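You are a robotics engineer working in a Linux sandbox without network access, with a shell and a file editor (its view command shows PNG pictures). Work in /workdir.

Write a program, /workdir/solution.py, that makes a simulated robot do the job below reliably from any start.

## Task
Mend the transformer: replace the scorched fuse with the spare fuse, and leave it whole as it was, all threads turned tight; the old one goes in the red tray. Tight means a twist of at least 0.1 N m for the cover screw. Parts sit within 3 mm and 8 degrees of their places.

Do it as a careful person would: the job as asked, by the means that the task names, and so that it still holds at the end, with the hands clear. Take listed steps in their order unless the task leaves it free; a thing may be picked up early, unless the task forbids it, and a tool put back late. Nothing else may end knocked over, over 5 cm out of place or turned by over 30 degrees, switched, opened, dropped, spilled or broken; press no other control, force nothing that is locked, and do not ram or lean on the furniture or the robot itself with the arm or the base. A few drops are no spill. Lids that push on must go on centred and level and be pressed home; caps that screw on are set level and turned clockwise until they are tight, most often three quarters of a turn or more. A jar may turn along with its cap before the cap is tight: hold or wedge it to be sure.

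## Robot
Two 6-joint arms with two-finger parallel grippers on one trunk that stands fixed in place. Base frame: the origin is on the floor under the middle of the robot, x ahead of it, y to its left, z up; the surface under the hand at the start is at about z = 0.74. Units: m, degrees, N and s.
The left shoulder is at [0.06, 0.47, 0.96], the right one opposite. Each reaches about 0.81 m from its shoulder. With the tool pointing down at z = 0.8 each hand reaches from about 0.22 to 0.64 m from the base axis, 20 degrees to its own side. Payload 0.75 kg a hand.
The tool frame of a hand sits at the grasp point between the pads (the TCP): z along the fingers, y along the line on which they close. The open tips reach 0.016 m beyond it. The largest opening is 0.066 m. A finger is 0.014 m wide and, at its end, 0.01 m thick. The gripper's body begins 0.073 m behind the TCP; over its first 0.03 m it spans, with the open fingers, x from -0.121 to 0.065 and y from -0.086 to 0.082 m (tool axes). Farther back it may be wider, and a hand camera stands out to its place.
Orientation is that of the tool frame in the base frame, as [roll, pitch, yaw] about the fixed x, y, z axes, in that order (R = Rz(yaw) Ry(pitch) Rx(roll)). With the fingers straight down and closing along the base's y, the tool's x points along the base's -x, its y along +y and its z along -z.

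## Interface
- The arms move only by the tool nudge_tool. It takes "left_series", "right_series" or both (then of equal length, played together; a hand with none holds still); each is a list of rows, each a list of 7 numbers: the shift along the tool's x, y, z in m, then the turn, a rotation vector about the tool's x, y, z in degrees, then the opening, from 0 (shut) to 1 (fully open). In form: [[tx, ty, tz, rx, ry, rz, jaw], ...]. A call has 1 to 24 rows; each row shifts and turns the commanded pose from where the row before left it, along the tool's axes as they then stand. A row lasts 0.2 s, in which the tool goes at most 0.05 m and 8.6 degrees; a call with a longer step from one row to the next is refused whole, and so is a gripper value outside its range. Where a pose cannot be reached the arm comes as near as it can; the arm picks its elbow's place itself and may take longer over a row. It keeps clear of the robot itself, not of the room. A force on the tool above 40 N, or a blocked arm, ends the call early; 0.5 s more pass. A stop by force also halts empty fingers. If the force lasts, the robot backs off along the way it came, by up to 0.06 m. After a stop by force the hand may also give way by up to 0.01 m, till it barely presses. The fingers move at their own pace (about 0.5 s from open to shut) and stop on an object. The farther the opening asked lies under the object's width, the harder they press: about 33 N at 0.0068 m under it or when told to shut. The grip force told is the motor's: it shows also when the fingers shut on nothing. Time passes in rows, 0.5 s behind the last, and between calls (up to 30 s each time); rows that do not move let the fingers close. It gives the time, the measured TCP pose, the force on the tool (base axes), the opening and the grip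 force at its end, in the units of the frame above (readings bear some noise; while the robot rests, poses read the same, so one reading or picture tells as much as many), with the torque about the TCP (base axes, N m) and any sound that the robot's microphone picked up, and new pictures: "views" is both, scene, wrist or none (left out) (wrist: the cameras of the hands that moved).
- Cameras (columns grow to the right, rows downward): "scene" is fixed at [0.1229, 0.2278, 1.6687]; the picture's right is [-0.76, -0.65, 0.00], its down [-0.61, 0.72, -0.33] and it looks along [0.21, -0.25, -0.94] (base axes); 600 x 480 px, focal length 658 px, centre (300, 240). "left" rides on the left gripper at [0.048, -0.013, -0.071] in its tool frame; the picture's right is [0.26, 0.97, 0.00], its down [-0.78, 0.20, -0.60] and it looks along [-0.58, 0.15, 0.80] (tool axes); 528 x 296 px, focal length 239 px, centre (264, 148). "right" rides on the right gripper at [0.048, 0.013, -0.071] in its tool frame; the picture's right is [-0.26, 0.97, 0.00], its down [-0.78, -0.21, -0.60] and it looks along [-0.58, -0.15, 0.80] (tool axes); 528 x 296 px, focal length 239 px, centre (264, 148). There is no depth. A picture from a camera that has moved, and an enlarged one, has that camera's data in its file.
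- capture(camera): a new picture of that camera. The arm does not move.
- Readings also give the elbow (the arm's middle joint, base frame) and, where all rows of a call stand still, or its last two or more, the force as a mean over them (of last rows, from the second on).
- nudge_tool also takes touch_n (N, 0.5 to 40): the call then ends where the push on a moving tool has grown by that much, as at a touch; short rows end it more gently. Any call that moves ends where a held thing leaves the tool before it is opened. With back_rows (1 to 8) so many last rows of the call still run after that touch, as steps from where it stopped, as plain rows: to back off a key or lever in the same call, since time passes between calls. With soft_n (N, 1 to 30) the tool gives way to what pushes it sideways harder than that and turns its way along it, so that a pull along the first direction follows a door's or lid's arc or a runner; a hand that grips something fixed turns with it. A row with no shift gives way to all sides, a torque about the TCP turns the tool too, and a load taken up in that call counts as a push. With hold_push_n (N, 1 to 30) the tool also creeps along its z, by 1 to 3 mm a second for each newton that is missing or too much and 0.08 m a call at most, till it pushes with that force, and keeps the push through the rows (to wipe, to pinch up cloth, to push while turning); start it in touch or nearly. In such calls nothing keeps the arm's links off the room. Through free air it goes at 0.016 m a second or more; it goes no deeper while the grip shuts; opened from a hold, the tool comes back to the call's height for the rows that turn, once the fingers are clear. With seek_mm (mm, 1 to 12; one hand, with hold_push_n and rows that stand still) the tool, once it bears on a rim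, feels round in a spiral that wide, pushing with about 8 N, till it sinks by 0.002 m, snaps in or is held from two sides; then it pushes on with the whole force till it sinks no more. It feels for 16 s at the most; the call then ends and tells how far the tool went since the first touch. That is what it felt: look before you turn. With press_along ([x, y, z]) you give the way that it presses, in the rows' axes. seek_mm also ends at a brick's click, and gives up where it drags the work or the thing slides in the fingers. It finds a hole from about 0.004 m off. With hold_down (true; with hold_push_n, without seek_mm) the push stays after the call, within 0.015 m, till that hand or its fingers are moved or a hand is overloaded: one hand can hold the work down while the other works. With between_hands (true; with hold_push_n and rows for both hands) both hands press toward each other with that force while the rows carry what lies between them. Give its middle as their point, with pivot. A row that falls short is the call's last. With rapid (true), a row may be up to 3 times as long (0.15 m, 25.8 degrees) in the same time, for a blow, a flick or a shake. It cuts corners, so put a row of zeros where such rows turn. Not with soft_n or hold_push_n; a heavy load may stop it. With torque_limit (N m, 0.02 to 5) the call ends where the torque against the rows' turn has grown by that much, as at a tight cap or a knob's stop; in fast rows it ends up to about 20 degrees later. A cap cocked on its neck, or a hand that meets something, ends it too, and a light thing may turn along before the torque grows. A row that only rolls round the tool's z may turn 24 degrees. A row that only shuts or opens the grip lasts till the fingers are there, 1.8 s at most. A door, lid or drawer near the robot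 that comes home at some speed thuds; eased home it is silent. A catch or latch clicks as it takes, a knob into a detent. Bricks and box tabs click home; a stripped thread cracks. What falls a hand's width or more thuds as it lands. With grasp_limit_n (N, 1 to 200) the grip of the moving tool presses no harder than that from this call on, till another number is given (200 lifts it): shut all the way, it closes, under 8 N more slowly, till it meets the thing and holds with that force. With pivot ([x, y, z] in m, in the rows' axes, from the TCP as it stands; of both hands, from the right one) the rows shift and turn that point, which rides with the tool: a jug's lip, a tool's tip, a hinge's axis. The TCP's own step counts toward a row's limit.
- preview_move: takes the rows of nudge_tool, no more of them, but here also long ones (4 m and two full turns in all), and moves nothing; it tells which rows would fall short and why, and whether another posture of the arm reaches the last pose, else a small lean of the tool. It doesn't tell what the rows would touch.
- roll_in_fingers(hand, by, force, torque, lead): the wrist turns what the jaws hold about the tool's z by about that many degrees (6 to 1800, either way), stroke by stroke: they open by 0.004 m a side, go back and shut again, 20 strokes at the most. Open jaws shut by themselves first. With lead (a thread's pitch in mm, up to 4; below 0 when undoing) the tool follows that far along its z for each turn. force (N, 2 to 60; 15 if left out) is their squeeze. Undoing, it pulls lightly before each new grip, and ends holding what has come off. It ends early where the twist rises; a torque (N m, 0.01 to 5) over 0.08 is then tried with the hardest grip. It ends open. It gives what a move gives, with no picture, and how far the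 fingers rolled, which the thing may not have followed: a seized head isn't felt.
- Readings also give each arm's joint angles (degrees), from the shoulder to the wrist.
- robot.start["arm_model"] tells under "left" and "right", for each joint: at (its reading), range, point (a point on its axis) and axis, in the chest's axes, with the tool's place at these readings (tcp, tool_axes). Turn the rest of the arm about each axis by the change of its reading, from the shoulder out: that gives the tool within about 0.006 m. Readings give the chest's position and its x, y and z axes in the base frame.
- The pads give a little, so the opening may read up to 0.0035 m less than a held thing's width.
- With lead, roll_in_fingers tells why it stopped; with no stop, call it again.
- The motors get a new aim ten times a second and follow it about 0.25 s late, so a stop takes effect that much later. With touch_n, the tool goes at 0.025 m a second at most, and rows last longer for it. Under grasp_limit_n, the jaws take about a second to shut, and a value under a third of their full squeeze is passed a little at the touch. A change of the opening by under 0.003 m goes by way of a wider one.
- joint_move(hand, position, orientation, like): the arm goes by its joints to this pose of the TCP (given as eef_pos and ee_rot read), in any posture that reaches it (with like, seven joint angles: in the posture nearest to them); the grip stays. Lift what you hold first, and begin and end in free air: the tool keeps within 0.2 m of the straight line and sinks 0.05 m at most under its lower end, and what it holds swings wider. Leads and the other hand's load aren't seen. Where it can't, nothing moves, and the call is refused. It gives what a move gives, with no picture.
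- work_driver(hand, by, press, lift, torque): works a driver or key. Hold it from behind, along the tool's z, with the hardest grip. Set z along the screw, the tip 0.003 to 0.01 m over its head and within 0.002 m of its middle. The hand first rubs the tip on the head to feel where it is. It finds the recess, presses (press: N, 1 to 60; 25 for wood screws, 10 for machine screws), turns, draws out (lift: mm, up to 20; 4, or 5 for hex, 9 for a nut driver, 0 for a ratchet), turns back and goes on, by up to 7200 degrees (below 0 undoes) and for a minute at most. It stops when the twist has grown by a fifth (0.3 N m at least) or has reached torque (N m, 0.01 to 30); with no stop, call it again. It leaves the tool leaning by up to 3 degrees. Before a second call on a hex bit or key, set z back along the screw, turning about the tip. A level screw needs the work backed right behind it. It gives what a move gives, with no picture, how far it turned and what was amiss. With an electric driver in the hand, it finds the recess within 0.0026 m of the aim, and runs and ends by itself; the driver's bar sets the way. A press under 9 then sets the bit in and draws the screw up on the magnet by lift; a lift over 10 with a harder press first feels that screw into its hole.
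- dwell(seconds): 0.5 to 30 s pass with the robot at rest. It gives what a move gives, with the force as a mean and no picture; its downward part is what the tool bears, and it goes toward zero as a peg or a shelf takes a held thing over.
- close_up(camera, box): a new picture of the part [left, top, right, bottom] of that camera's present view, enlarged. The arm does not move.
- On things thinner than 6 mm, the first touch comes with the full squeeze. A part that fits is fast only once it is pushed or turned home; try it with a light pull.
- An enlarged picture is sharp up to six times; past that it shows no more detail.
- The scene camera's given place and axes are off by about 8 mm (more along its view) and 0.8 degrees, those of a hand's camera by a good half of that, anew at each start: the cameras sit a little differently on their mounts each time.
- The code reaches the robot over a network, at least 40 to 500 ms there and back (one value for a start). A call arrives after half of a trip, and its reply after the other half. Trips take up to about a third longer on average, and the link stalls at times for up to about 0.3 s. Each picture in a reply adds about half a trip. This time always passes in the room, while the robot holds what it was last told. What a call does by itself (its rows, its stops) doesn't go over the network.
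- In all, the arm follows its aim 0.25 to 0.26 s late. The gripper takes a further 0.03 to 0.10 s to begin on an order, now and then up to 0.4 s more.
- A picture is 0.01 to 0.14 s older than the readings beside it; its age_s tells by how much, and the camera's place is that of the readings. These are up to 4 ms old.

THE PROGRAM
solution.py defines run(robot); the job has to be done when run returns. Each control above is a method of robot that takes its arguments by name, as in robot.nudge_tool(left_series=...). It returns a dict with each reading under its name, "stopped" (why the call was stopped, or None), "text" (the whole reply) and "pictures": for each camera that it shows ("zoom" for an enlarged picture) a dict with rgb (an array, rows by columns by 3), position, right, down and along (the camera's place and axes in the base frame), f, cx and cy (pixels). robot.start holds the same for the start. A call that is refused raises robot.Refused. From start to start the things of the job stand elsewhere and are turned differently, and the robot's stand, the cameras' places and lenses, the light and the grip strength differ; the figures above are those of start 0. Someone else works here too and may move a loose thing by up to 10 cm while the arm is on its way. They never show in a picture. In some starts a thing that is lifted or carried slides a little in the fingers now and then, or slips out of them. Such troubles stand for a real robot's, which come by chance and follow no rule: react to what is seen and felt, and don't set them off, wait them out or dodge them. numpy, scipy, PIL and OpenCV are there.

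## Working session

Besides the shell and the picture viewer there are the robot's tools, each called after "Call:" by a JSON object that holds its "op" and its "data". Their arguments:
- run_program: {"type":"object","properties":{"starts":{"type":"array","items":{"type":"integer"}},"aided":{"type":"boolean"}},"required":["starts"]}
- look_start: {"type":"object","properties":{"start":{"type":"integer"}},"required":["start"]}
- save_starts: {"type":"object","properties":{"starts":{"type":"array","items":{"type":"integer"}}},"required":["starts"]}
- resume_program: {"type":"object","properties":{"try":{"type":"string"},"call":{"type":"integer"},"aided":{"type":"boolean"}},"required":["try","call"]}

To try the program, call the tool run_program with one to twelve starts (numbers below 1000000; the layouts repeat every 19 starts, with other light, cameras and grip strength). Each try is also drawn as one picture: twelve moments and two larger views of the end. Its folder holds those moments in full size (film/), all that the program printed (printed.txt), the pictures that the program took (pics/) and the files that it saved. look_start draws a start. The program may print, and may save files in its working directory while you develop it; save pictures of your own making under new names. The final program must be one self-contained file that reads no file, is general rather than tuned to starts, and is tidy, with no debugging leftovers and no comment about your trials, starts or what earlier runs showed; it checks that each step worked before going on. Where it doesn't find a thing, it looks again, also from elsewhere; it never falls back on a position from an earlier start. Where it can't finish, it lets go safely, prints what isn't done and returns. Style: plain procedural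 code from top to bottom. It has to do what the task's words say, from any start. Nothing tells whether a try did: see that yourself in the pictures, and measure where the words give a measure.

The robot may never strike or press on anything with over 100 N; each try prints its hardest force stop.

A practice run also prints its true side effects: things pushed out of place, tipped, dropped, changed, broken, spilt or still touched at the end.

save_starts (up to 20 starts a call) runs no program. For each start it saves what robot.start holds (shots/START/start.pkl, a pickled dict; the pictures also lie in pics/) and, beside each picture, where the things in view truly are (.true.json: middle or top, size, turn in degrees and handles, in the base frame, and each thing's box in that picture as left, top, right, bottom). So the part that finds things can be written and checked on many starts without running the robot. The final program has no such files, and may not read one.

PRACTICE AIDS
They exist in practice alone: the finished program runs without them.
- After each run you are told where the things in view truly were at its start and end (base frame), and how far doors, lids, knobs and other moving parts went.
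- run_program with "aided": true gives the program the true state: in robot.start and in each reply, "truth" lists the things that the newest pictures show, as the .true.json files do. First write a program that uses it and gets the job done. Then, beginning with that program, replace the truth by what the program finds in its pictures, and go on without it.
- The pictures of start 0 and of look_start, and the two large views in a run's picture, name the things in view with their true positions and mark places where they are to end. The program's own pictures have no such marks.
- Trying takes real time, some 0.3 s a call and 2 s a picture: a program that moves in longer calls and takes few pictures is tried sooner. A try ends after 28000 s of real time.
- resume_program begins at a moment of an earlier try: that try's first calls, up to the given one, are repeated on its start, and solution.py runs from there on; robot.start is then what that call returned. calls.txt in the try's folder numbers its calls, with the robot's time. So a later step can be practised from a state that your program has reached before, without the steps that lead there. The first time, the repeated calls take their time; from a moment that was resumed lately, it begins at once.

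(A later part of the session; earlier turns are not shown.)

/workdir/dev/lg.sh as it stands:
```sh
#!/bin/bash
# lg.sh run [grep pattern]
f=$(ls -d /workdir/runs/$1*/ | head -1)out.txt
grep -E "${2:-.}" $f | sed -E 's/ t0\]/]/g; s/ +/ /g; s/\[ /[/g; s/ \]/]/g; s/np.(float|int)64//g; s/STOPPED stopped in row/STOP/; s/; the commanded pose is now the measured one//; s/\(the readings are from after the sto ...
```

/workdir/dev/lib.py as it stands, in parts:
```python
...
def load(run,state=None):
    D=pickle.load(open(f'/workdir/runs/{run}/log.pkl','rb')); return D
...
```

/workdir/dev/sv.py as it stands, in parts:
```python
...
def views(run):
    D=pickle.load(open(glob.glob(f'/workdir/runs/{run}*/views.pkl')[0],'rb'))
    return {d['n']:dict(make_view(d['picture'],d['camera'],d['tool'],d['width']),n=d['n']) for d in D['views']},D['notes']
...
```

Call:
{"op": "run_program", "data": {"starts": [114,143,144,146,147,148,149,150,151,152,153,154], "aided": true}}

```text
start 114: the program ran to its end; ended at 936 s after 575 calls; force stops 2, the hardest at 40 N; side effects: none; picture: runs/063_start114/film.png
truly, at the start (base frame, m): transformer base middle [0.259, -0.012, 0.768], turned -103.0 degrees; blue transformer cover middle [0.262, 0.002, 0.772], turned -103.0 degrees; spare fuse middle [0.212, 0.216, 0.764], turned -86.0 degrees; cover screw middle [0.262, 0.002, 0.796], turned -103.0 degrees; red tray top [0.369, -0.012, 0.744], turned 95.0 degrees; orange screwdriver middle [0.416, -0.214, 0.85], turned -70.0 degrees; wooden fuse rest middle [0.214, 0.198, 0.751], turned -86.0 degrees; red tray middle [0.369, -0.012, 0.752], turned 95.0 degrees; transformer leaflet middle [0.616, 0.048, 0.873], turned -91.0 degrees; wooden tool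 stand middle [0.414, -0.21, 0.773], turned -65.0 degrees
truly, at the end (base frame, m): transformer base middle [0.255, -0.012, 0.768], turned -106.0 degrees; blue transformer cover middle [0.258, 0.002, 0.772], turned -106.0 degrees; cover screw middle [0.259, 0.002, 0.796], turned -53.0 degrees; scorched fuse middle [0.372, -0.014, 0.749], turned -30.0 degrees; red tray top [0.369, -0.012, 0.744], turned 95.0 degrees; orange screwdriver middle [0.416, -0.214, 0.85], turned -70.0 degrees; wooden fuse rest middle [0.237, 0.196, 0.751], turned -86.0 degrees; wooden tool stand middle [0.414, -0.21, 0.773], turned -65.0 degrees
bin_old_fuse: the scorched slipped out of the fingers
fit_spare: the fingers missed the spare fuse

start 143: the program ran to its end; ended at 639 s after 428 calls; force stops 0; side effects: none; picture: runs/063_start143/film.png
truly, at the start (base frame, m): transformer base middle [0.283, -0.21, 0.768], turned -112.0 degrees; blue transformer cover middle [0.288, -0.197, 0.772], turned -112.0 degrees; spare fuse middle [0.244, -0.001, 0.764], turned -100.0 degrees; cover screw middle [0.288, -0.197, 0.796], turned -112.0 degrees; red tray top [0.347, -0.044, 0.744], turned -88.0 degrees; orange screwdriver middle [0.295, -0.407, 0.85], turned -113.0 degrees; wooden fuse rest middle [0.242, -0.019, 0.751], turned -100.0 degrees; red tray middle [0.347, -0.044, 0.752], turned -88.0 degrees; wooden tool stand middle [0.297, -0.402, 0.773], turned -107.0 degrees; transformer leaflet middle [0.599, -0.066, 0.873], turned -98.0 degrees
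truly, at the end (base frame, m): transformer base middle [0.289, -0.203, 0.768], turned -114.0 degrees; blue transformer cover middle [0.295, -0.191, 0.772], turned -114.0 degrees; spare fuse middle [0.279, -0.224, 0.772], turned -114.0 degrees; cover screw middle [0.294, -0.191, 0.796], turned -24.0 degrees; scorched fuse middle [0.349, -0.045, 0.749], turned -125.0 degrees; red tray top [0.347, -0.044, 0.744], turned -88.0 degrees; orange screwdriver middle [0.295, -0.407, 0.85], turned -113.0 degrees; wooden tool stand middle [0.297, -0.402, 0.773], turned -107.0 degrees; brown mailer right inner wall middle [0.295, 0.631, 0.741], turned to 0.0 degrees (shut 90.0, open 0.0); brown mailer right wall top middle [0.295, 0.67, 0.741], turned to 0.0 degrees (shut 90.0, open 0.0)
truly, parts that move: brown mailer right inner wall turns from 90 (shut) to 0 (open) degrees: 0 at the start, 0 to 0 on the way, 0 at the end; brown mailer right wall top turns from 90 (shut) to 0 (open) degrees: 0 at the start, 0 to 0 on the way, 0 at the end

start 144: the program ran to its end; ended at 741 s after 430 calls; force stops 0; side effects: none; picture: runs/063_start144/film.png
truly, at the start (base frame, m): transformer base middle [0.451, -0.101, 0.768], turned -116.0 degrees; blue transformer cover middle [0.457, -0.089, 0.772], turned -116.0 degrees; spare fuse middle [0.34, 0.084, 0.764], turned -98.0 degrees; cover screw middle [0.457, -0.089, 0.796], turned -116.0 degrees; red tray top [0.321, -0.056, 0.744], turned 91.0 degrees; orange screwdriver middle [0.464, -0.275, 0.85], turned -129.0 degrees; wooden fuse rest middle [0.339, 0.066, 0.751], turned -98.0 degrees; wooden tool stand middle [0.467, -0.271, 0.773], turned -123.0 degrees; red tray middle [0.321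, -0.056, 0.752], turned 91.0 degrees; transformer leaflet middle [0.695, -0.025, 0.873], turned -73.0 degrees
truly, at the end (base frame, m): transformer base middle [0.444, -0.113, 0.768], turned -116.0 degrees; blue transformer cover middle [0.45, -0.1, 0.772], turned -116.0 degrees; spare fuse middle [0.433, -0.134, 0.772], turned -116.0 degrees; cover screw middle [0.45, -0.1, 0.796], turned -51.0 degrees; scorched fuse middle [0.326, -0.055, 0.749], turned -120.0 degrees; red tray top [0.321, -0.056, 0.744], turned 91.0 degrees; orange screwdriver middle [0.464, -0.275, 0.85], turned -129.0 degrees; wooden tool stand middle [0.467, -0.271, 0.773], turned -123.0 degrees; wooden fuse rest middle [0.339, 0.066, 0.751], turned -99.0 degrees; red tray middle [0.321, -0.056, 0.752], turned 91.0 degrees
open_transformer: the cover slipped out of the fingers

start 146: the program ran to its end; ended at 503 s after 327 calls; force stops 1, the hardest at 40 N; side effects: none; picture: runs/063_start146/film.png
truly, at the start (base frame, m): transformer base middle [0.283, -0.315, 0.768], turned -72.0 degrees; blue transformer cover middle [0.279, -0.302, 0.772], turned -72.0 degrees; spare fuse middle [0.224, -0.074, 0.764], turned -97.0 degrees; cover screw middle [0.279, -0.302, 0.796], turned -72.0 degrees; red tray top [0.44, -0.02, 0.744], turned -90.0 degrees; red tray middle [0.44, -0.02, 0.752], turned -90.0 degrees; wooden fuse rest middle [0.223, -0.092, 0.751], turned -97.0 degrees; orange screwdriver middle [0.445, -0.488, 0.85], turned -122.0 degrees; transformer leaflet middle [0.649, -0.125, 0.873], turned -77.0 degrees; wooden tool stand middle [0.448, -0.483, 0.773], turned -116.0 degrees
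truly, at the end (base frame, m): transformer base middle [0.284, -0.311, 0.768], turned -72.0 degrees; blue transformer cover middle [0.403, -0.253, 0.767], turned -70.0 degrees; spare fuse middle [0.291, -0.332, 0.772], turned -72.0 degrees; cover screw middle [0.478, -0.24, 0.744], turned 18.0 degrees; scorched fuse middle [0.444, -0.018, 0.749], turned -130.0 degrees; red tray top [0.44, -0.02, 0.744], turned -90.0 degrees; orange screwdriver middle [0.445, -0.488, 0.85], turned -122.0 degrees; wooden tool stand middle [0.448, -0.483, 0.773], turned -116.0 degrees; brown mailer right inner wall middle [0.345, 0.581, 0.741], turned to 0.0 degrees (shut 90.0, open 0.0); cream cord switch middle [0.47, 0.5, 0.748], turned -20.0 degrees; wooden fuse rest middle [0.255, -0.087, 0.751], turned -96.0 degrees; brown mailer right wall top middle [0.345, 0.62, 0.741], turned to 0.0 degrees (shut 90.0, open 0.0); brown mailer right front ear middle [0.248, 0.672, 0.741], turned to -0.0 degrees (shut 90.0, open 0.0); brown mailer right outer wall middle [0.345, 0.66, 0.741], turned to -0.0 degrees (shut 90.0, open 0.0)
truly, parts that move: brown mailer right inner wall turns from 90 (shut) to 0 (open) degrees: 0 at the start, 0 to 0 on the way, 0 at the end; brown mailer right wall top turns from 90 (shut) to 0 (open) degrees: 0 at the start, 0 to 0 on the way, 0 at the end; brown mailer right front ear turns from 90 (shut) to 0 (open) degrees: -0 at the start, -0 to -0 on the way, -0 at the end; brown mailer right outer wall turns from 90 (shut) to 0 (open) degrees: -0 at the start, -0 to -0 on the way, -0 at the end
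close_transformer: the right arm was stopped on its way: stopped in row 10 (right hand): the held thing left the tool; the commanded pose is now the measured one
close_transformer: the cover has toppled over
close_transformer: the cover has toppled over
close_transformer: the cover has toppled over
close_transformer: the cover has toppled over
close_transformer: the cover has toppled over
Not done: put the cover back; tighten the cover screw; leave the transformer facing as it did

start 147: the program ran to its end; ended at 682 s after 423 calls; force stops 0; side effects: none; picture: runs/063_start147/film.png
truly, at the start (base frame, m): transformer base middle [0.408, -0.093, 0.768], turned -114.0 degrees; blue transformer cover middle [0.414, -0.08, 0.772], turned -114.0 degrees; spare fuse middle [0.403, 0.129, 0.764], turned -84.0 degrees; cover screw middle [0.414, -0.08, 0.796], turned -114.0 degrees; orange screwdriver middle [0.43, -0.301, 0.85], turned -122.0 degrees; red tray middle [0.274, 0.178, 0.752], turned -1.0 degrees; wooden fuse rest middle [0.406, 0.111, 0.751], turned -84.0 degrees; wooden tool stand middle [0.433, -0.296, 0.773], turned -116.0 degrees; transformer leaflet middle [0.674, -0.037, 0.873], turned -109.0 degrees
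truly, at the end (base frame, m): transformer base middle [0.409, -0.093, 0.768], turned -116.0 degrees; blue transformer cover middle [0.415, -0.081, 0.772], turned -116.0 degrees; spare fuse middle [0.4, -0.113, 0.772], turned -116.0 degrees; cover screw middle [0.415, -0.081, 0.796], turned -33.0 degrees; orange screwdriver middle [0.43, -0.301, 0.85], turned -122.0 degrees; wooden tool stand middle [0.433, -0.296, 0.773], turned -116.0 degrees; red tray middle [0.274, 0.178, 0.752], turned -1.0 degrees; wooden fuse rest middle [0.406, 0.112, 0.751], turned -84.0 degrees; cream cord switch middle [0.47, 0.6, 0.748], turned -20.0 degrees

start 148: the program ran to its end; ended at 950 s after 502 calls; force stops 0; side effects: none; picture: runs/063_start148/film.png
truly, at the start (base frame, m): transformer base middle [0.338, -0.156, 0.768], turned -155.0 degrees; blue transformer cover middle [0.351, -0.15, 0.772], turned -155.0 degrees; spare fuse middle [0.23, 0.092, 0.764], turned -98.0 degrees; cover screw middle [0.351, -0.15, 0.796], turned -155.0 degrees; red tray top [0.37, -0.002, 0.744], turned 8.0 degrees; orange screwdriver middle [0.39, -0.296, 0.85], turned -127.0 degrees; wooden tool stand middle [0.393, -0.291, 0.773], turned -121.0 degrees; wooden fuse rest middle [0.228, 0.074, 0.751], turned -98.0 degrees; red tray middle [0.37, -0.002, 0.752], turned 8.0 degrees; transformer leaflet middle [0.585, -0.172, 0.873], turned -83.0 degrees
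truly, at the end (base frame, m): transformer base middle [0.34, -0.156, 0.768], turned -152.0 degrees; blue transformer cover middle [0.353, -0.149, 0.772], turned -152.0 degrees; spare fuse middle [0.32, -0.166, 0.772], turned 28.0 degrees; cover screw middle [0.352, -0.149, 0.796], turned 2.0 degrees; scorched fuse middle [0.377, -0.001, 0.749], turned -121.0 degrees; red tray top [0.37, -0.002, 0.744], turned 8.0 degrees; orange screwdriver middle [0.39, -0.296, 0.85], turned -127.0 degrees; wooden tool stand middle [0.393, -0.291, 0.773], turned -121.0 degrees; wooden fuse rest middle [0.231, 0.071, 0.751], turned -98.0 degrees; transformer leaflet middle [0.585, -0.172, 0.873], turned -83.0 degrees
truly, parts that move: brown mailer right inner wall turns from 90 (shut) to 0 (open) degrees: 0 at the start, 0 to 0 on the way, 0 at the end
bin_old_fuse: the scorched slipped out of the fingers

start 149: the program ran to its end; ended at 793 s after 412 calls; force stops 0; side effects: none; picture: runs/063_start149/film.png
truly, at the start (base frame, m): transformer base middle [0.228, -0.049, 0.768], turned -83.0 degrees; blue transformer cover middle [0.226, -0.035, 0.772], turned -83.0 degrees; spare fuse middle [0.382, 0.231, 0.764], turned -110.0 degrees; cover screw middle [0.226, -0.035, 0.796], turned -83.0 degrees; red tray top [0.371, 0.047, 0.744], turned -148.0 degrees; orange screwdriver middle [0.299, -0.253, 0.85], turned -77.0 degrees; wooden tool stand middle [0.298, -0.248, 0.773], turned -71.0 degrees; red tray middle [0.371, 0.047, 0.752], turned -148.0 degrees; wooden fuse rest middle [0.376, 0.213, 0.751], turned -110.0 degrees; transformer leaflet middle [0.602, 0.091, 0.873], turned -96.0 degrees
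truly, at the end (base frame, m): transformer base middle [0.234, -0.049, 0.768], turned -80.0 degrees; blue transformer cover middle [0.231, -0.036, 0.772], turned -80.0 degrees; cover screw middle [0.232, -0.036, 0.796], turned -1.0 degrees; scorched fuse middle [0.373, 0.046, 0.749], turned -55.0 degrees; red tray top [0.371, 0.047, 0.744], turned -148.0 degrees; orange screwdriver middle [0.299, -0.253, 0.85], turned -77.0 degrees; wooden tool stand middle [0.298, -0.248, 0.773], turned -71.0 degrees; wooden fuse rest middle [0.376, 0.214, 0.751], turned -110.0 degrees

start 150: the program ran to its end; ended at 721 s after 430 calls; force stops 0; side effects: none; picture: runs/063_start150/film.png
truly, at the start (base frame, m): transformer base middle [0.27, -0.075, 0.768], turned -117.0 degrees; blue transformer cover middle [0.276, -0.062, 0.772], turned -117.0 degrees; spare fuse middle [0.239, 0.098, 0.764], turned -83.0 degrees; cover screw middle [0.276, -0.062, 0.796], turned -117.0 degrees; red tray top [0.338, 0.14, 0.744], turned -108.0 degrees; orange screwdriver middle [0.281, -0.327, 0.85], turned -64.0 degrees; red tray middle [0.338, 0.14, 0.752], turned -108.0 degrees; wooden fuse rest middle [0.242, 0.081, 0.751], turned -83.0 degrees; wooden tool stand middle [0.278, -0.323, 0.773], turned -58.0 degrees; transformer leaflet middle [0.619, -0.046, 0.873], turned -75.0 degrees
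truly, at the end (base frame, m): transformer base middle [0.263, -0.079, 0.768], turned -119.0 degrees; blue transformer cover middle [0.271, -0.068, 0.772], turned -119.0 degrees; spare fuse middle [0.253, -0.099, 0.772], turned -119.0 degrees; cover screw middle [0.27, -0.067, 0.796], turned -48.0 degrees; orange screwdriver middle [0.281, -0.327, 0.85], turned -64.0 degrees; wooden tool stand middle [0.278, -0.323, 0.773], turned -58.0 degrees; cream cord switch middle [0.42, 0.6, 0.748], turned -20.0 degrees; wooden fuse rest middle [0.242, 0.081, 0.751], turned -83.0 degrees; brown mailer right inner wall middle [0.295, 0.681, 0.741], turned to 0.0 degrees (shut 90.0, open 0.0)
truly, parts that move: brown mailer right inner wall turns from 90 (shut) to 0 (open) degrees: 0 at the start, 0 to 0 on the way, 0 at the end

start 151: the program ran to its end; ended at 843 s after 481 calls; force stops 0; side effects: none; picture: runs/063_start151/film.png
truly, at the start (base frame, m): transformer base middle [0.35, -0.175, 0.768], turned -81.0 degrees; blue transformer cover middle [0.348, -0.161, 0.772], turned -81.0 degrees; spare fuse middle [0.202, 0.078, 0.764], turned -53.0 degrees; cover screw middle [0.348, -0.161, 0.796], turned -81.0 degrees; red tray top [0.345, 0.021, 0.744], turned 81.0 degrees; red tray middle [0.345, 0.021, 0.752], turned 81.0 degrees; orange screwdriver middle [0.339, -0.375, 0.85], turned -74.0 degrees; wooden fuse rest middle [0.214, 0.064, 0.751], turned -53.0 degrees; wooden tool stand middle [0.337, -0.37, 0.773], turned -68.0 degrees; transformer leaflet middle [0.597, -0.15, 0.873], turned -98.0 degrees
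truly, at the end (base frame, m): transformer base middle [0.354, -0.177, 0.768], turned -79.0 degrees; blue transformer cover middle [0.352, -0.164, 0.772], turned -79.0 degrees; spare fuse middle [0.359, -0.2, 0.772], turned -79.0 degrees; cover screw middle [0.352, -0.163, 0.796], turned 5.0 degrees; scorched fuse middle [0.351, 0.029, 0.749], turned -125.0 degrees; red tray top [0.345, 0.021, 0.744], turned 81.0 degrees; orange screwdriver middle [0.339, -0.375, 0.85], turned -74.0 degrees; wooden tool stand middle [0.337, -0.37, 0.773], turned -68.0 degrees; cream cord switch middle [0.42, 0.55, 0.748], turned -20.0 degrees; brown mailer right inner wall middle [0.295, 0.631, 0.741], turned to 0.0 degrees (shut 90.0, open 0.0); brown mailer right wall top middle [0.295, 0.67, 0.741], turned to 0.0 degrees (shut 90.0, open 0.0); wooden fuse rest middle [0.245, 0.057, 0.751], turned -49.0 degrees
truly, parts that move: brown mailer right inner wall turns from 90 (shut) to 0 (open) degrees: 0 at the start, 0 to 0 on the way, 0 at the end; brown mailer right wall top turns from 90 (shut) to 0 (open) degrees: 0 at the start, 0 to 0 on the way, 0 at the end

start 152: the program ran to its end; ended at 791 s after 494 calls; force stops 0; side effects: none; picture: runs/063_start152/film.png
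truly, at the start (base frame, m): transformer base middle [0.259, -0.012, 0.768], turned -103.0 degrees; blue transformer cover middle [0.262, 0.002, 0.772], turned -103.0 degrees; spare fuse middle [0.212, 0.216, 0.764], turned -86.0 degrees; cover screw middle [0.262, 0.002, 0.796], turned -103.0 degrees; red tray top [0.369, -0.012, 0.744], turned 95.0 degrees; orange screwdriver middle [0.416, -0.214, 0.85], turned -70.0 degrees; wooden fuse rest middle [0.214, 0.198, 0.751], turned -86.0 degrees; red tray middle [0.369, -0.012, 0.752], turned 95.0 degrees; transformer leaflet middle [0.616, 0.048, 0.873], turned -91.0 degrees; wooden tool stand middle [0.414, -0.21, 0.773], turned -65.0 degrees; roll of paper tape middle [0.72, 0.43, 0.752], turned -90.0 degrees
truly, at the end (base frame, m): transformer base middle [0.26, -0.016, 0.768], turned -103.0 degrees; blue transformer cover middle [0.263, -0.002, 0.772], turned -103.0 degrees; cover screw middle [0.263, -0.002, 0.796], turned -15.0 degrees; scorched fuse middle [0.371, -0.018, 0.749], turned -59.0 degrees; red tray top [0.369, -0.012, 0.744], turned 95.0 degrees; orange screwdriver middle [0.416, -0.214, 0.85], turned -70.0 degrees; wooden fuse rest middle [0.248, 0.198, 0.751], turned -85.0 degrees; wooden tool stand middle [0.414, -0.21, 0.773], turned -65.0 degrees

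start 153: the program ran to its end; ended at 773 s after 462 calls; force stops 0; side effects: none; picture: runs/063_start153/film.png
truly, at the start (base frame, m): transformer base middle [0.313, -0.034, 0.768], turned -12.0 degrees; blue transformer cover middle [0.299, -0.031, 0.772], turned -12.0 degrees; spare fuse middle [0.318, 0.114, 0.764], turned -97.0 degrees; cover screw middle [0.299, -0.031, 0.796], turned -12.0 degrees; red tray top [0.44, 0.13, 0.744], turned -90.0 degrees; wooden fuse rest middle [0.317, 0.096, 0.751], turned -97.0 degrees; red tray middle [0.44, 0.13, 0.752], turned -90.0 degrees; orange screwdriver middle [0.471, -0.287, 0.85], turned -90.0 degrees; wooden tool stand middle [0.471, -0.282, 0.773], turned -84.0 degrees; transformer leaflet middle [0.701, -0.036, 0.873], turned -82.0 degrees
truly, at the end (base frame, m): transformer base middle [0.314, -0.034, 0.768], turned -16.0 degrees; blue transformer cover middle [0.3, -0.03, 0.772], turned -16.0 degrees; spare fuse middle [0.337, -0.041, 0.772], turned -16.0 degrees; cover screw middle [0.301, -0.03, 0.796], turned 150.0 degrees; scorched fuse middle [0.446, 0.113, 0.749], turned 63.0 degrees; red tray top [0.44, 0.13, 0.744], turned -90.0 degrees; orange screwdriver middle [0.471, -0.287, 0.85], turned -90.0 degrees; wooden tool stand middle [0.471, -0.282, 0.773], turned -84.0 degrees; wooden fuse rest middle [0.318, 0.097, 0.751], turned -98.0 degrees; red tray middle [0.44, 0.13, 0.752], turned -90.0 degrees
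fit_spare: the fingers missed the spare fuse

start 154: the program ran to its end; ended at 557 s after 347 calls; force stops 5, the hardest at 40 N; side effects: none; picture: runs/063_start154/film.png
truly, at the start (base frame, m): transformer base middle [0.3, -0.183, 0.768], turned -86.0 degrees; blue transformer cover middle [0.299, -0.169, 0.772], turned -86.0 degrees; spare fuse middle [0.225, 0.092, 0.764], turned -90.0 degrees; cover screw middle [0.299, -0.169, 0.796], turned -86.0 degrees; red tray top [0.357, -0.023, 0.744], turned -18.0 degrees; red tray middle [0.357, -0.023, 0.752], turned -18.0 degrees; orange screwdriver middle [0.432, -0.26, 0.85], turned -77.0 degrees; wooden fuse rest middle [0.225, 0.074, 0.751], turned -90.0 degrees; wooden tool stand middle [0.431, -0.255, 0.773], turned -71.0 degrees; transformer leaflet middle [0.662, -0.046, 0.873], turned -88.0 degrees
truly, at the end (base frame, m): transformer base middle [0.299, -0.195, 0.768], turned -85.0 degrees; blue transformer cover middle [0.284, -0.357, 0.767], turned -160.0 degrees; spare fuse middle [0.225, 0.092, 0.764], turned -90.0 degrees; cover screw middle [0.284, -0.358, 0.791], turned 57.0 degrees; scorched fuse middle [0.357, -0.018, 0.749], turned -126.0 degrees; red tray top [0.357, -0.023, 0.744], turned -18.0 degrees; orange screwdriver middle [0.432, -0.26, 0.85], turned -77.0 degrees; red tray middle [0.357, -0.023, 0.752], turned -18.0 degrees; wooden fuse rest middle [0.225, 0.074, 0.751], turned -90.0 degrees; transformer leaflet middle [0.662, -0.046, 0.873], turned -88.0 degrees; wooden tool stand middle [0.431, -0.255, 0.773], turned -71.0 degrees
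find_things: the left arm was stopped on its way: stopped in row 12 (left hand): the force on the tool passed its limit at 40 N (the readings are from after the stop); the commanded pose is now the measured one
bin_old_fuse: the right arm was stopped on its way: stopped in row 5 (right hand): the force on the tool passed its limit at 40 N (the readings are from after the stop); the commanded pose is now the measured one
bin_old_fuse: the left arm was stopped on its way: stopped in row 2 (left hand): the force on the tool passed its limit at 40 N (the readings are from after the stop); the commanded pose is now the measured one
bin_old_fuse: cannot find the scorched
bin_old_fuse: the fingers missed the scorched fuse
bin_old_fuse: the fingers missed the scorched fuse
bin_old_fuse: cannot find the scorched
Not done: put the scorched fuse in the tray; fit the spare fuse; put the cover back; tighten the cover screw; leave the transformer facing as it did
```

```bash
cd /workdir; dev/lg.sh 063_start154 'STOP|TROUBLE|travel|tray filled|recognise (scor|tray)' 170 | head -70; echo; dev/lg.sh 063_start146 '.' 260 | grep -B9 -A2 'STOP.*held'
```

```text
2 t3 travel left [.25 .36 1.05] z 1.044 room .025
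3 t6 STOP 12 (left hand): the force on the tool passed its limit at 40 N 
3 t6 TROUBLE find_things the left arm was stopped on its way: stopped in row 12 (left hand): the force on the tool passed its limit at 40 N  [cover [.299, -.169, .772] y-
5 t8 STOP 4 (left hand): the force on the tool passed its limit at 40 N 
9 t12 travel left [.25 .36 1.05] z 1.033 room .025
10 t13 travel right [.25 -.36 1.05] z 1.05 room .025
12 t15 travel left [.3 .32 1.08] z 1.033 room .025
14 t16 travel left [.3 .12 1.08] z 1.033 room .025
16 t16 travel left [.25 .36 1.05] z 1.033 room .025
17 t19 travel right [.3 -.32 1.08] z 1.049 room .025
19 t22 travel right [.3 -.12 1.08] z 1.076 room .025
21 t24 travel right [.25 -.36 1.05] z 1.05 room .025
22 t29 recognise tray [(0.88), (0.7), (0.6), (0.6), (0.48)] [.36 -.02 .77]
22 t29 travel right [.31 -.21 .9] z .897 room .023
24 t40 travel right [.31 -.22 .84] z .92 room .021
27 t43 travel right [.29 -.17 .86] z .9 room .022
143 t230 travel right [.3 -.22 .84] z .9 room .022
146 t236 travel right [.3 -.21 .9] z .9 room .022
148 t238 travel right [.29 -.17 .85] z .845 room .025
173 t270 travel right [.3 -.21 .86] z .9 room .022
175 t274 travel right [.29 -.21 .83] z .86 room .023
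178 t276 travel right [.3 -.21 .82] z .86 room .023
189 t290 travel right [.35 -.04 .94] z .86 room .023
191 t293 recognise tray [(0.6)] [.35 -.02 .76]
191 t293 travel right [.35 -.02 .81] z .815 room .025
195 t300 travel right [.34 -.03 .93] z .824 room .025
196 t301 STOP 5 (right hand): the force on the tool passed its limit at 40 N 
196 t301 TROUBLE bin_old_fuse the right arm was stopped on its way: stopped in row 5 (right hand): the force on the tool passed its limit at 40 N  [cover [.284, -.357, .7
198 t304 travel right [.31 -.02 .86] z .857 room .025
200 t307 recognise scorched [(0.22), (0.16), (0.14), (0.05), (0.0), (0.0)] [.41 -.01 .75]
200 t307 travel right [.25 -.36 1.05] z .884 room .025
202 t312 travel left [.3 .32 1.08] z 1.042 room .025
203 t313 STOP 2 (left hand): the force on the tool passed its limit at 40 N 
203 t313 TROUBLE bin_old_fuse the left arm was stopped on its way: stopped in row 2 (left hand): the force on the tool passed its limit at 40 N  [cover [.284, -.357, .767
205 t316 STOP 4 (left hand): the force on the tool passed its limit at 40 N 
205 t316 travel left [.25 .36 1.05] z 1.019 room .025
206 t316 travel right [.31 -.02 .86] z .857 room .025
208 t320 recognise scorched [(0.26), (0.25), (0.14), (0.1), (0.02), (0.0)] [.65 -.06 .74]
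208 t320 travel right [.25 -.36 1.05] z .849 room .025
210 t325 travel left [.3 .32 1.08] z 1.02 room .025
212 t326 travel left [.3 .12 1.08] z 1.02 room .025
214 t327 travel left [.25 .36 1.05] z 1.02 room .025
215 t328 travel right [.3 -.32 1.08] z 1.058 room .025
217 t330 travel right [.3 -.12 1.08] z 1.079 room .025
219 t332 travel right [.25 -.36 1.05] z 1.05 room .025
220 t335 recognise scorched [(0.37), (0.28), (0.28), (0.26), (0.26), (0.26)] [.39 -.62 .75]
221 t335 travel left [.36 .42 1.02] z 1.02 room .025
223 t344 travel left [.36 .2 1.02] z 1.02 room .025
225 t345 travel left [.25 .36 1.05] z 1.02 room .025
226 t346 travel right [.36 -.42 1.02] z 1.02 room .025
228 t348 travel right [.36 -.2 1.02] z 1.015 room .025
230 t351 travel right [.25 -.36 1.05] z 1.021 room .025
231 t354 recognise scorched [(0.27), (0.26), (0.26), (0.24), (0.24), (0.24)] [.51 -.32 .75]
231 t354 TROUBLE bin_old_fuse cannot find the scorched [cover [.284, -.357, .767] y-160] [base [.299, -.195, .768] y-85] [screw [.284, -.358, .791] y57] [spare [.225, .09
231 t354 travel right [.3 -.21 .86] z .855 room .024
233 t364 travel right [.3 -.21 .83] z .9 room .022
236 t367 travel right [.3 -.21 .82] z .9 room .022
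246 t380 TROUBLE bin_old_fuse the fingers missed the scorched fuse [cover [.284, -.357, .767] y-160] [base [.299, -.195, .768] y-85] [screw [.284, -.358, .791] y57] [spar
248 t383 travel right [.29 -.14 .86] z .9 room .022
251 t390 travel right [.3 -.21 .83] z .9 room .022
255 t399 travel right [.3 -.21 .82] z .9 room .022
268 t417 travel right [.25 -.36 1.05] z .84 room .023
270 t420 travel left [.3 .32 1.08] z 1.019 room .025
272 t421 travel left [.3 .12 1.08] z 1.019 room .025
274 t422 travel left [.25 .36 1.05] z 1.019 room .025
275 t423 travel right [.3 -.32 1.08] z 1.048 room .025
277 t426 travel right [.3 -.12 1.08] z 1.079 room .025
279 t428 travel right [.25 -.36 1.05] z 1.05 room .025
280 t430 recognise scorched [(0.56), (0.56), (0.48), (0.38), (0.29), (0.28)] [.39 -.59 .75]
280 t430 TROUBLE bin_old_fuse the fingers missed the scorched fuse [cover [.284, -.357, .767] y-160] [base [.299, -.195, .768] y-85] [screw [.284, -.358, .791] y57] [spar

272 t442 travel right [.39 -.31 .89] z .86 room .023
274 t445 recognise cover [(0.89)] [.38 -.27 .79]
274 t445 travel right [.38 -.27 .84] z .86 room .023
276 t447 locate 1.0 [-.7 -1.6 -.5 .2 -.1 -.2]
279 t450 locate 1.0 [.7 .1 . -. .1 -.1]
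282 t453 locate 1.0 [-.3 -. -.2 . .1 .1]
284 t454 cover in hand 1.0 [. -. -.1 .4 .2 .1] F=[-1.2, -.7, 4.0] Tz=-.02 w=53.8 [cover [.379, -.285, .768] y-72]
286 t456 cover in hand .991 [. -. . .1 .1 .] F=[-.2, -.1, -8.7] Tz=0.09 w=53.8 [cover [.378, -.286, .786] y-72]
286 t456 skim [.28 -.29 .82] [0 0 0 55 55 55 55 55 55 55]
287 t459 STOP 10 (right hand): the held thing left the tool
287 t459 TROUBLE close_transformer the right arm was stopped on its way: stopped in row 10 (right hand): the held thing left the tool [cover [.403, -.253, .767] y-70 t90] [base [.284, -.311, .768] y-72] [screw [.478, -.24, .744] y18 t76] [spare [.291, -.332, .
289 t462 travel right [.32 -.32 .9] z .897 room .025
```

```bash
cd /workdir && cat src/80_fuse.py | sed -n 1,215p
```

```text
# ---------------------------------------------------------------- the fuses

HOLDER = placed(BASE, inv(SEAT))  # the base, seen from the fuse's place in it
PITCHES = (0, 10, 20, 30)


def seat_grip(hand):
    """The tool's pose at the clips, in the base's frame."""
    return max((SEAT @ turn(z=flip) @ fuse_grip() for flip in (0, 180)),
               key=lambda G: ease(hand, S["place"]["base"] @ G, ["base", "scorched", "spare"]))


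def find_base(hand):
    """Fix the pose of the open base; it shows which end of the transformer is which."""
    grip = best_grip(hand, "base", COVER_GRIP)
    travel(hand, within_reach(hand, S["place"]["base"] @ shift(z=0.06) @ grip @ shift(x=0.04)), OPEN)
    view = hand_view(hand)
    X, share = max((locate(view, BASE, S["place"]["base"] @ turn(z=flip), 0.02, tilt=2) for flip in (0, 180)),
                   key=lambda f: f[1])
    if share < 0.45:
        survey(["base"])
        approach(hand, "base", seat_grip(hand))
    else:
        remember("base", X)
    travel(hand, S["place"]["base"] @ shift(z=0.05) @ seat_grip(hand), OPEN)
    pinpoint(hand, "base", BASE, 0.008, square_up=True)
    pinpoint(hand, "base", BASE, 0.003)
    say("base", S["place"]["base"][:3, 3], heading(S["place"]["base"]), tr("base"))  #D


def close_on_fuse(hand, name, model, grip, opening):
    """Come down on the fuse, checking by eye where it lies between the fingers, and shut them."""
    travel(hand, shift(z=0.035) @ S["place"][name] @ grip, opening)
    X = pinpoint(hand, name, model, 0.02)
    settle(hand, shift(z=0.013) @ X @ grip, 1.5 * MM)
    X = pinpoint(hand, name, model, 0.004)
    move(hand, shift(z=2 * MM) @ X @ grip, step=0.012)
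    for _ in range(4):
        X = pinpoint(hand, name, model, 0.002, close_view(hand, X[:3, 3], 0.06))
        miss = (inv(X @ grip) @ tool(hand))[:3, 3]
        say("at fuse", miss * 1e3, st(hand))  #D
        if abs(miss[0]) < 1.5 * MM and abs(miss[1]) < 2.5 * MM and miss[2] > -1.5 * MM:
            break
        if "robot's body" in S["now"]["text"]:
            S["trunk"] += [6 * MM, 0]
            raise Failed(f"the trunk keeps the hand from the {name} fuse")
        sink(hand, X @ grip, tries=1)
    play(hand, [(STILL, 0.22), (STILL, SHUT)])
    say("shut", st(hand))  #D
    if not 7 * MM < width(hand) < 11.5 * MM:
        raise Failed(f"the fingers missed the {name} fuse")
    S["ground"][hand] = X[2, 3] - {"table": 5.3, "rest": 24, "clips": 32}[S["where"][name]] * MM
    take_load(hand, name, X @ turn(z=0 if grip[0, 0] > 0 else 180))
    say("gripped", name, tr(name))  #D


def fuse_in_hand(hand, margin=0.0):
    """The fuse's pose in the tool's frame; a new one is taken if it matches the view better by the margin."""
    check_grip(hand)
    name, held = S["load"][hand]
    guess = tool(hand) @ held
    view = close_view(hand, guess[:3, 3], 0.06)
    kept = fit([view], PLAIN_FUSE, guess, [0.2 * MM] * 3 + [0.1, 0.5, 0.5], (2,))[1]
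    spread = [3 * MM, 0.4 * MM, 3 * MM, 0.1, 5, 1]
    fits = [fit([view], PLAIN_FUSE, guess @ shift(x * MM, 0, z * MM), spread, (5, 3, 2, 2))
            for x in range(-12, 13, 4) for z in (0, -3)]
    X, share = max(fits, key=lambda f: f[1] - 10 * norm(f[0][:3, 3] - guess[:3, 3]))
    say("fuse in hand", name, kept, share, off(guess, X), (inv(tool(hand)) @ X)[:3, 3] * 1e3); note(model=PLAIN_FUSE, X=X)  #D
    if share >= max(0.75, kept + margin):
        S["load"][hand] = (name, inv(tool(hand)) @ X)
    return S["load"][hand][1]


def pull_fuse(hand, name):
    """Draw a fuse out of the clips, a little at a time, since the light base comes up with it at first."""
    find_base(hand)
    S["place"][name] = S["place"]["base"] @ SEAT
    close_on_fuse(hand, name, THINGS[name]["model"] + HOLDER, inv(SEAT) @ seat_grip(hand) @ shift(z=-MM), AJAR)
    start = tool(hand)
    for _ in range(6):
        rise_by(hand, 0.007)
        say("pull", st(hand))  #D
        if heard("pop"):
            break
    else:
        X, share = locate(hand_view(hand), BASE, S["place"]["base"], 0.012)
        if share < 0.47 or X[2, 3] > S["place"]["base"][2, 3] + 8 * MM:
            move(hand, start, step=0.005, touch_n=20)
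            set_jaws(hand, AJAR)
            raise Failed(f"the base comes up with the {name} fuse")
    rise_by(hand, 0.035)
    check_grip(hand)


def find_rest(hand, grip):
    approach(hand, "rest", grip)
    travel(hand, past_trunk(shift(z=0.05) @ S["place"]["rest"] @ grip, S["place"]["rest"][:3, 3]))
    pinpoint(hand, "rest", REST, 0.012, square_up=True)


def draw_out_rest():
    """If the spare lies too near the trunk for a hand, slide its rest a little away under the shut fingertips."""
    hand = min(HANDS, key=lambda h: stretch(h, S["place"]["rest"] @ DOWN))

    def lacking():
        return shortfall(hand, "rest", [(S["place"]["rest"] @ fuse_grip(), AJAR)], ["rest", "spare"])

    for _ in range(3):
        if lacking() < 5 * MM:
            return
        touches = [shift(38 * MM, 0, TIPS - 12 * MM) @ turn(z=yaw) @ DOWN for yaw in range(0, 360, 30)]
        touch = max(touches, key=lambda G: ease(hand, S["place"]["rest"] @ G, ["rest", "spare"]))
        find_rest(hand, touch)
        distance = lacking()
        settle(hand, shift(z=0.022) @ S["place"]["rest"] @ touch, 2 * MM, opening=0.05)
        move(hand, shift(z=0.004) @ S["place"]["rest"] @ touch, step=0.01)
        play(hand, [(STILL, 0.05)] * 6, hold_push_n=4)
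        remember("rest", drag(hand, "rest", distance, hold_push_n=4) @ S["place"]["rest"])
        rise_by(hand, 0.05)
        find_rest(hand, touch)
        say("rest", tr("spare", "rest"))  #D


def pick_fuse(hand, name, pitch):
    """Lift a fuse off its rest or off the table."""
    if S["where"][name] == "rest":
        model = REST
        find_rest(hand, best_grip(hand, "rest", fuse_grip(pitch), ["spare"]))
    else:
        model = PLAIN_FUSE if name == "spare" else SCORCHED
        approach(hand, name, best_grip(hand, name, fuse_grip(pitch)))
    close_on_fuse(hand, name, model, best_grip(hand, name, fuse_grip(pitch), ["rest"]), AJAR)
    rise_by(hand, 0.04)
    fuse_in_hand(hand)


def take_fuse(hand, name, pitch=0):
    """Pick up a fuse from where it is thought to be. After two misses there, it is looked for elsewhere."""
    try:
        if S["where"][name] == "clips":
            pull_fuse(hand, name)
        else:
            pick_fuse(hand, name, pitch)
    except Failed:
        S["misses"] += hand not in S["load"]
        if S["misses"] == 2:
            regroup()
            home, S["misses"] = S["home"][name], 0
            loose = S["where"][name] == home and recognise(name, overview(*OVERVIEWS[0]))
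            S["where"][name] = "table" if loose else home
            remember("rest", S["place"]["rest"])
        raise
    S["misses"] = 0


def lay_fuse(hand, X):
    """Lay the held fuse on the table at the pose X."""
    name, held = S["load"][hand]
    X = max((X @ turn(z=flip) for flip in (0, 180)), key=lambda Y: ease(hand, Y @ inv(held), [name]))
    X[2, 3] = S["ground"][hand] + 5.3 * MM
    travel(hand, shift(z=0.04) @ X @ inv(held), ignore=[name])
    check_grip(hand)
    settle(hand, shift(z=0.018) @ X @ inv(held), 2 * MM)
    move(hand, shift(z=0.004) @ X @ inv(held), step=0.01)
    play(hand, [(STILL, SHUT)] * 5, hold_push_n=2, press_along=list(tool(hand)[2, :3] * -1))
    say("laid", off(X, tool(hand) @ held), st(hand))  #D
    play(hand, [(STILL, 0.2), (STILL, NARROW), (STILL, AJAR)])
    S["place"][name], S["where"][name], S["home"][name] = X, "table", "table"
    del S["load"][hand]
    rise_by(hand, 0.05)
    hand_view(hand); say("lies", tr(name))  #D


def drop_in_tray(hand):
    """Let the old fuse go low inside the tray; False if this hand cannot get there."""
    held = S["load"][hand][1]
    if release_pose(hand, held)[0] < 0:
        return False
    look_at_tray(hand)
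    score, T = release_pose(hand, held)
    say("release", score, lean(T))  #D
    if score < 0:
        return False
    travel(hand, within_reach(hand, shift(z=0.035) @ T, 0.592), ignore=["scorched"])
    move(hand, T, step=0.012)
    say("over tray", off(T, tool(hand)), st(hand))  #D
    check_grip(hand)
    set_jaws(hand, NARROW, 3)
    S["place"]["scorched"], S["where"]["scorched"] = level(T[:2, 3], TABLE + 5.3 * MM, 0), "table"
    del S["load"][hand]
    rise_by(hand, 0.05, SHUT)
    return True


def bin_old_fuse(hand):
    """Take the old fuse to the tray, by way of the table and the other hand if it must be."""
    if S["where"]["scorched"] != "tray":
        if S["where"]["scorched"] == "table":
            hand, pitch = fetcher("scorched")
            take_fuse(hand, "scorched", pitch)
        else:
            take_fuse(hand, "scorched")
        if not drop_in_tray(hand):
            other = HANDS[hand == "left"]
            _, spot, pitch = max(((*relay_place(hand, other, p, "scorched"), p) for p in (0, 10, 20)),
                                 key=lambda option: option[0] - 4e-4 * option[2])
            lay_fuse(hand, spot)
            hand = other
            take_fuse(hand, "scorched", pitch)
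            if not drop_in_tray(hand):
                raise Failed("the tray is out of reach")
        if not tray_filled(look_at_tray(hand)) and not tray_filled_from_above():
            raise Failed("the scorched fuse is not in the tray")
    S["where"]["scorched"] = "tray"
    S["place"].pop("scorched", None)
```

```bash
cd /workdir && python3 - <<'E'
import pickle,numpy as np
np.set_printoptions(precision=1,suppress=True,linewidth=200)
D=pickle.load(open('runs/063_start154/views.pkl','rb'))
for t in D['notes']:
    if 'move' in t and (t['n']<24 or 188<t['n']<212): print(t['n'],t['hand'],round(t['stretch'],3),t['F'],'want',t['move'][1],'done',t['move'][3])
E
sed -n '1,12p;195,206p' runs/063_start154/calls.txt | cut -c1-220
```

```text
1 left 0.606 [6.3, -10.8, 0.6] want [   -0.  -1461.4  2930.     -1.1 -1489.6    -2.8] done [   0.  -255.1  497.1   -0.2 -255.6   -0.4]
2 right 0.403 [0.0, -0.9, -5.9] want [-0.  -0.1 -1.   0.   1.  -0. ] done [ 0.1 -0.  -0.6 -0.1  0.9  0.1]
3 left 0.604 [8.0, -8.7, 8.3] want [ -1.3  32.8 -69.2   0.9  37.5  -3.5] done [  -3.6 -316.5  665.4    3.4 -342.7    2.9]
5 left 0.605 [1.3, -1.2, 2.1] want [ -0.1  24.2 -60.9   1.3  24.7   1.9] done [ 0.   0.8  0.6 -0.1 -0.2 -0.1]
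7 right 0.406 [-3.4, -2.5, -5.3] want [-0.  -0.5 -8.2  0.   8.6 -0. ] done [-0.  -0.6 -7.6  0.1  8.4 -0. ]
8 left 0.606 [-3.5, 3.0, -4.5] want [  -0.1   74.2 -157.5    3.2   70.3    5. ] done [ 0.  -0.2  0.3 -0.  -0.2 -0. ]
9 right 0.437 [-2.7, -1.2, -4.9] want [ 0.  0. -0.  0.  0.  0.] done [ 0.1 -0.   0.  -0.  -0.   0. ]
10 left 0.606 [-3.1, 2.0, -3.8] want [  -0.6   82.5 -170.2    3.    86.8    4.3] done [   4.9 -661.6 1364.3  -24.8 -695.7  -35. ]
11 right 0.438 [4.4, 1.7, 3.4] want [ 0.1 -3.2  5.1 -0.1 -2.2 -7.4] done [ 0.2 -3.2  5.1 -0.3 -2.5 -7.4]
13 left 0.606 [-2.7, 3.0, -3.0] want [  -1.6   58.3 -121.2    4.1   64.6    6.7] done [   9.8 -366.2  760.5  -26.9 -402.9  -42.4]
15 left 0.606 [-2.5, 2.7, -3.6] want [  1.   21.1 -45.6   4.3  27.5   9.8] done [ -2.7 -77.9 166.8 -14.9 -96.  -31.3]
17 left 0.606 [-2.3, 1.2, -3.9] want [  -0.6   84.8 -174.8    3.1   89.1    4.5] done [   4.9 -679.9 1401.1  -25.4 -714.1  -36.2]
18 right 0.363 [-8.3, -3.5, -6.6] want [ 0.1  5.7 -5.4  0.5  4.5  5.8] done [ 0.1  7.1 -5.5  0.5  4.7  5.7]
20 right 0.465 [-10.8, -11.2, -7.4] want [ 4.8  2.5 -3.2  1.9 -0.4  5.2] done [ 5.   3.1 -3.9  1.7 -0.4  5.5]
22 right 0.564 [5.5, 4.1, 5.0] want [-0.8 -9.1 14.7 -4.7 -5.7 -8.3] done [ -1.  -10.3  14.8  -4.3  -5.7  -8.3]
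23 right 0.368 [-5.6, -6.6, 0.9] want [ 3.1  2.8  1.5 -0.  -4.1 -4.1] done [ 2.6  3.3  2.5 -0.5 -4.  -4.7]
189 right 0.358 [-0.8, 0.1, -7.1] want [-0.  -5.1 -1.   0.2  6.1 -0.3] done [ 0.  -5.  -0.7  0.   5.6 -0.3]
190 right 0.363 [-12.0, -19.3, -3.1] want [ 2.1  2.3 -6.9  0.2  4.7  8.9] done [ 1.5  2.4 -7.1 -0.3  5.8  9.4]
192 right 0.552 [-1.5, -0.7, 3.8] want [ 0.4  1.9  2.6 -0.1 -4.8  0.4] done [ 0.9  2.2  1.4  0.2 -4.2 -0. ]
193 right 0.545 [2.3, 3.2, 3.9] want [-0.5  2.7  2.6 -0.3 -5.1  0.1] done [-0.3  3.1  1.9 -0.4 -5.1  0.2]
195 right 0.542 [-0.2, -0.5, -6.7] want [-0.  -4.9 -0.7  0.1  5.6 -0.2] done [-0.  -4.  -1.7  0.3  6.2 -0.5]
196 right 0.548 [-2.0, -4.4, -0.3] want [-0.  -4.6  1.6 -0.   2.9  0. ] done [ 0.1  1.5 -0.8 -0.   2.5  0.3]
198 right 0.546 [-7.8, -12.6, -21.0] want [-0.  -2.4 -4.5  0.   6.9 -0.2] done [ 0.1 -0.9 -3.8  0.1  7.4 -0.5]
199 right 0.556 [5.6, 10.3, 1.5] want [ 0.2 -0.3  1.8  0.7 -2.3  7.4] done [ 0.2 -1.2 -1.9  0.8 -1.7  7.3]
201 right 0.534 [5.9, 4.4, 2.5] want [-1.2 -7.5 10.4  0.3 -2.7 -3.9] done [-1.2 -8.3 12.7  0.4 -5.  -3.8]
203 left 0.606 [6.8, -6.3, 5.1] want [  -1.6   53.3 -110.8    4.    59.5    6.6] done [  10.  -333.   695.2  -26.  -370.3  -41.8]
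205 left 0.605 [1.1, -1.2, 0.2] want [ -0.1  26.7 -66.2   1.5  27.4   2.2] done [-0.2  1.   0.1  0.3  0.1  0.1]
206 left 0.606 [3.7, -4.2, 1.3] want [  -0.6   77.7 -160.6    3.3   81.9    4.9] done [   4.9 -623.2 1288.   -26.8 -656.3  -39.3]
207 right 0.358 [-7.1, -14.2, -0.8] want [ 6.6  4.1  0.3 -0.3 -4.2  9.5] done [ 6.5  5.9  0.6 -1.  -4.3  9.4]
209 right 0.534 [1.1, 1.7, -5.6] want [-1.  -7.9 10.9 -0.3 -3.3 -3.7] done [-1.5 -8.7 10.8  0.5 -3.7 -4.5]
211 left 0.605 [3.7, -3.4, 1.5] want [  -1.6   50.5 -105.7    4.2   56.7    6.8] done [   9.8 -316.4  661.5  -26.8 -352.5  -42.7]
1 1.6 s nudge_tool
2 2.8 s nudge_tool
3 5.6 s nudge_tool
4 6.5 s nudge_tool
5 7.8 s nudge_tool
6 8.8 s nudge_tool
7 10.3 s nudge_tool
8 11.1 s nudge_tool
9 12.1 s nudge_tool
10 12.9 s nudge_tool
11 14.6 s nudge_tool
12 14.7 s capture
195 299.7 s nudge_tool
196 301.4 s nudge_tool
197 302.5 s nudge_tool
198 304.5 s nudge_tool
199 307.3 s nudge_tool
200 307.4 s capture
201 312.1 s nudge_tool
202 312.2 s capture
203 313.3 s nudge_tool
204 314.3 s nudge_tool
205 315.6 s nudge_tool
206 316.4 s nudge_tool
```

View /workdir/runs/063_start154/film.png

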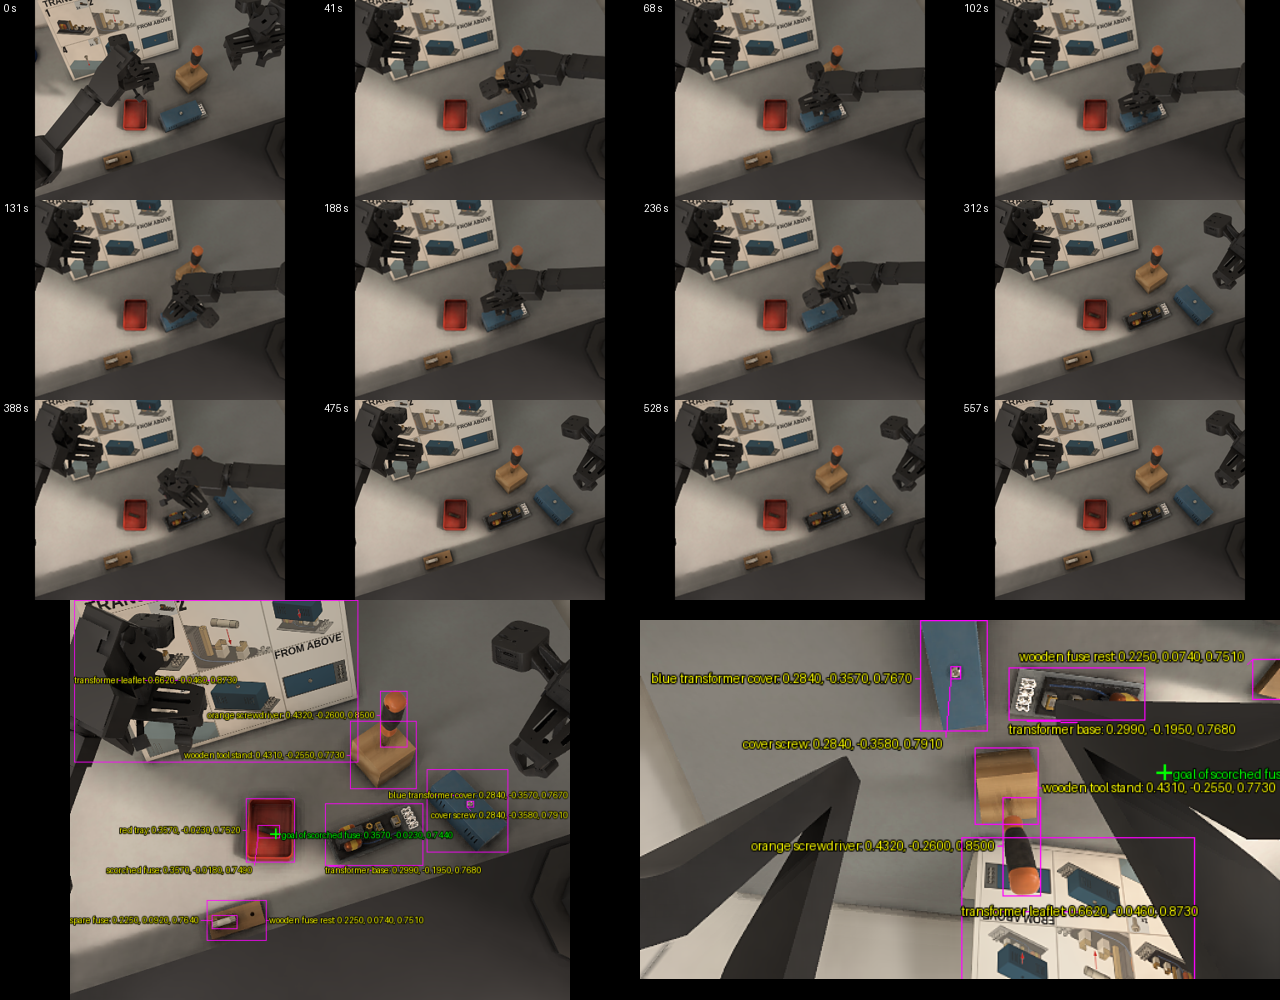

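```bash
cd /workdir && dev/lg.sh 063_start154 '.' 330 | head -14; grep -n "def shorts" -A12 dev/hook.py; python3 - <<'E'
import pickle,numpy as np,glob
np.set_printoptions(precision=3,suppress=True,linewidth=200)
for f in sorted(glob.glob('runs/063_start154/state_*.pkl')):
    S=pickle.load(open(f,'rb')); 
    n=S.get('now') or {}
    print(f,[ (k,n[k]) for k in n if k.startswith('left') and ('joint' in k or 'pos' in k or 'rot' in k or 'elbow' in k)])
E
```

```text
0 t0 MARK find_things
2 t3 travel left [.25 .36 1.05] z 1.044 room .025
3 t6 STOP 12 (left hand): the force on the tool passed its limit at 40 N 
3 t6 TROUBLE find_things the left arm was stopped on its way: stopped in row 12 (left hand): the force on the tool passed its limit at 40 N  [cover [.299, -.169, .772] y-86] [base [.3, -.183, .768] y-86] [screw [.299, -.169, .796] y-86] [spare [.225, .092, .764] y-90 t9] [tray [.357, -.023, .752] y-18]
5 t8 STOP 4 (left hand): the force on the tool passed its limit at 40 N 
8 t11 SHORT left row 1 (row 1: joint 5 at its end (1 is at the shoulder); short by .009 m and 7.0 degrees) [44.3, 54.3, .0, 7.2, 3.3, 125.8, 24.3] [.4234, .1023, 1.0326]
9 t12 travel left [.25 .36 1.05] z 1.033 room .025
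10 t13 SHORT left row 1 (row 1: joint 5 at its end (1 is at the shoulder); short by .0 m and 6.0 degrees) [44.3, 54.2, .0, 7.2, 3.3, 125.7, 24.3] [.4234, .1023, 1.0326]
10 t13 travel right [.25 -.36 1.05] z 1.05 room .025
12 t15 travel left [.3 .32 1.08] z 1.033 room .025
13 t16 SHORT left row 1 (row 1: joint 5 at its end (1 is at the shoulder); short by .0 m and 7.0 degrees) [44.3, 54.2, .0, 7.3, 3.3, 125.7, 24.3] [.4234, .1023, 1.0326]
14 t16 travel left [.3 .12 1.08] z 1.033 room .025
15 t16 SHORT left row 1 (row 1: joint 5 at its end (1 is at the shoulder); short by .0 m and 7.0 degrees) [44.3, 54.2, .0, 7.3, 3.3, 125.7, 24.3] [.4234, .1023, 1.0327]
16 t16 mount left 1.0 [1.6 4.7 -3.6 -. .1 -.5]
40:def shorts(hand):
41-    for l in S['now']['text'].split('\n'):
42-        if 'out of reach' in l: say('SHORT',hand,l[l.find('can:')+4:][:150],reading(hand,'joint angles'),reading(hand,'eef_pos'))
runs/063_start154/state_bin_old_fuse.pkl []
runs/063_start154/state_find_things.pkl []
runs/063_start154/state_open_transformer.pkl []
```

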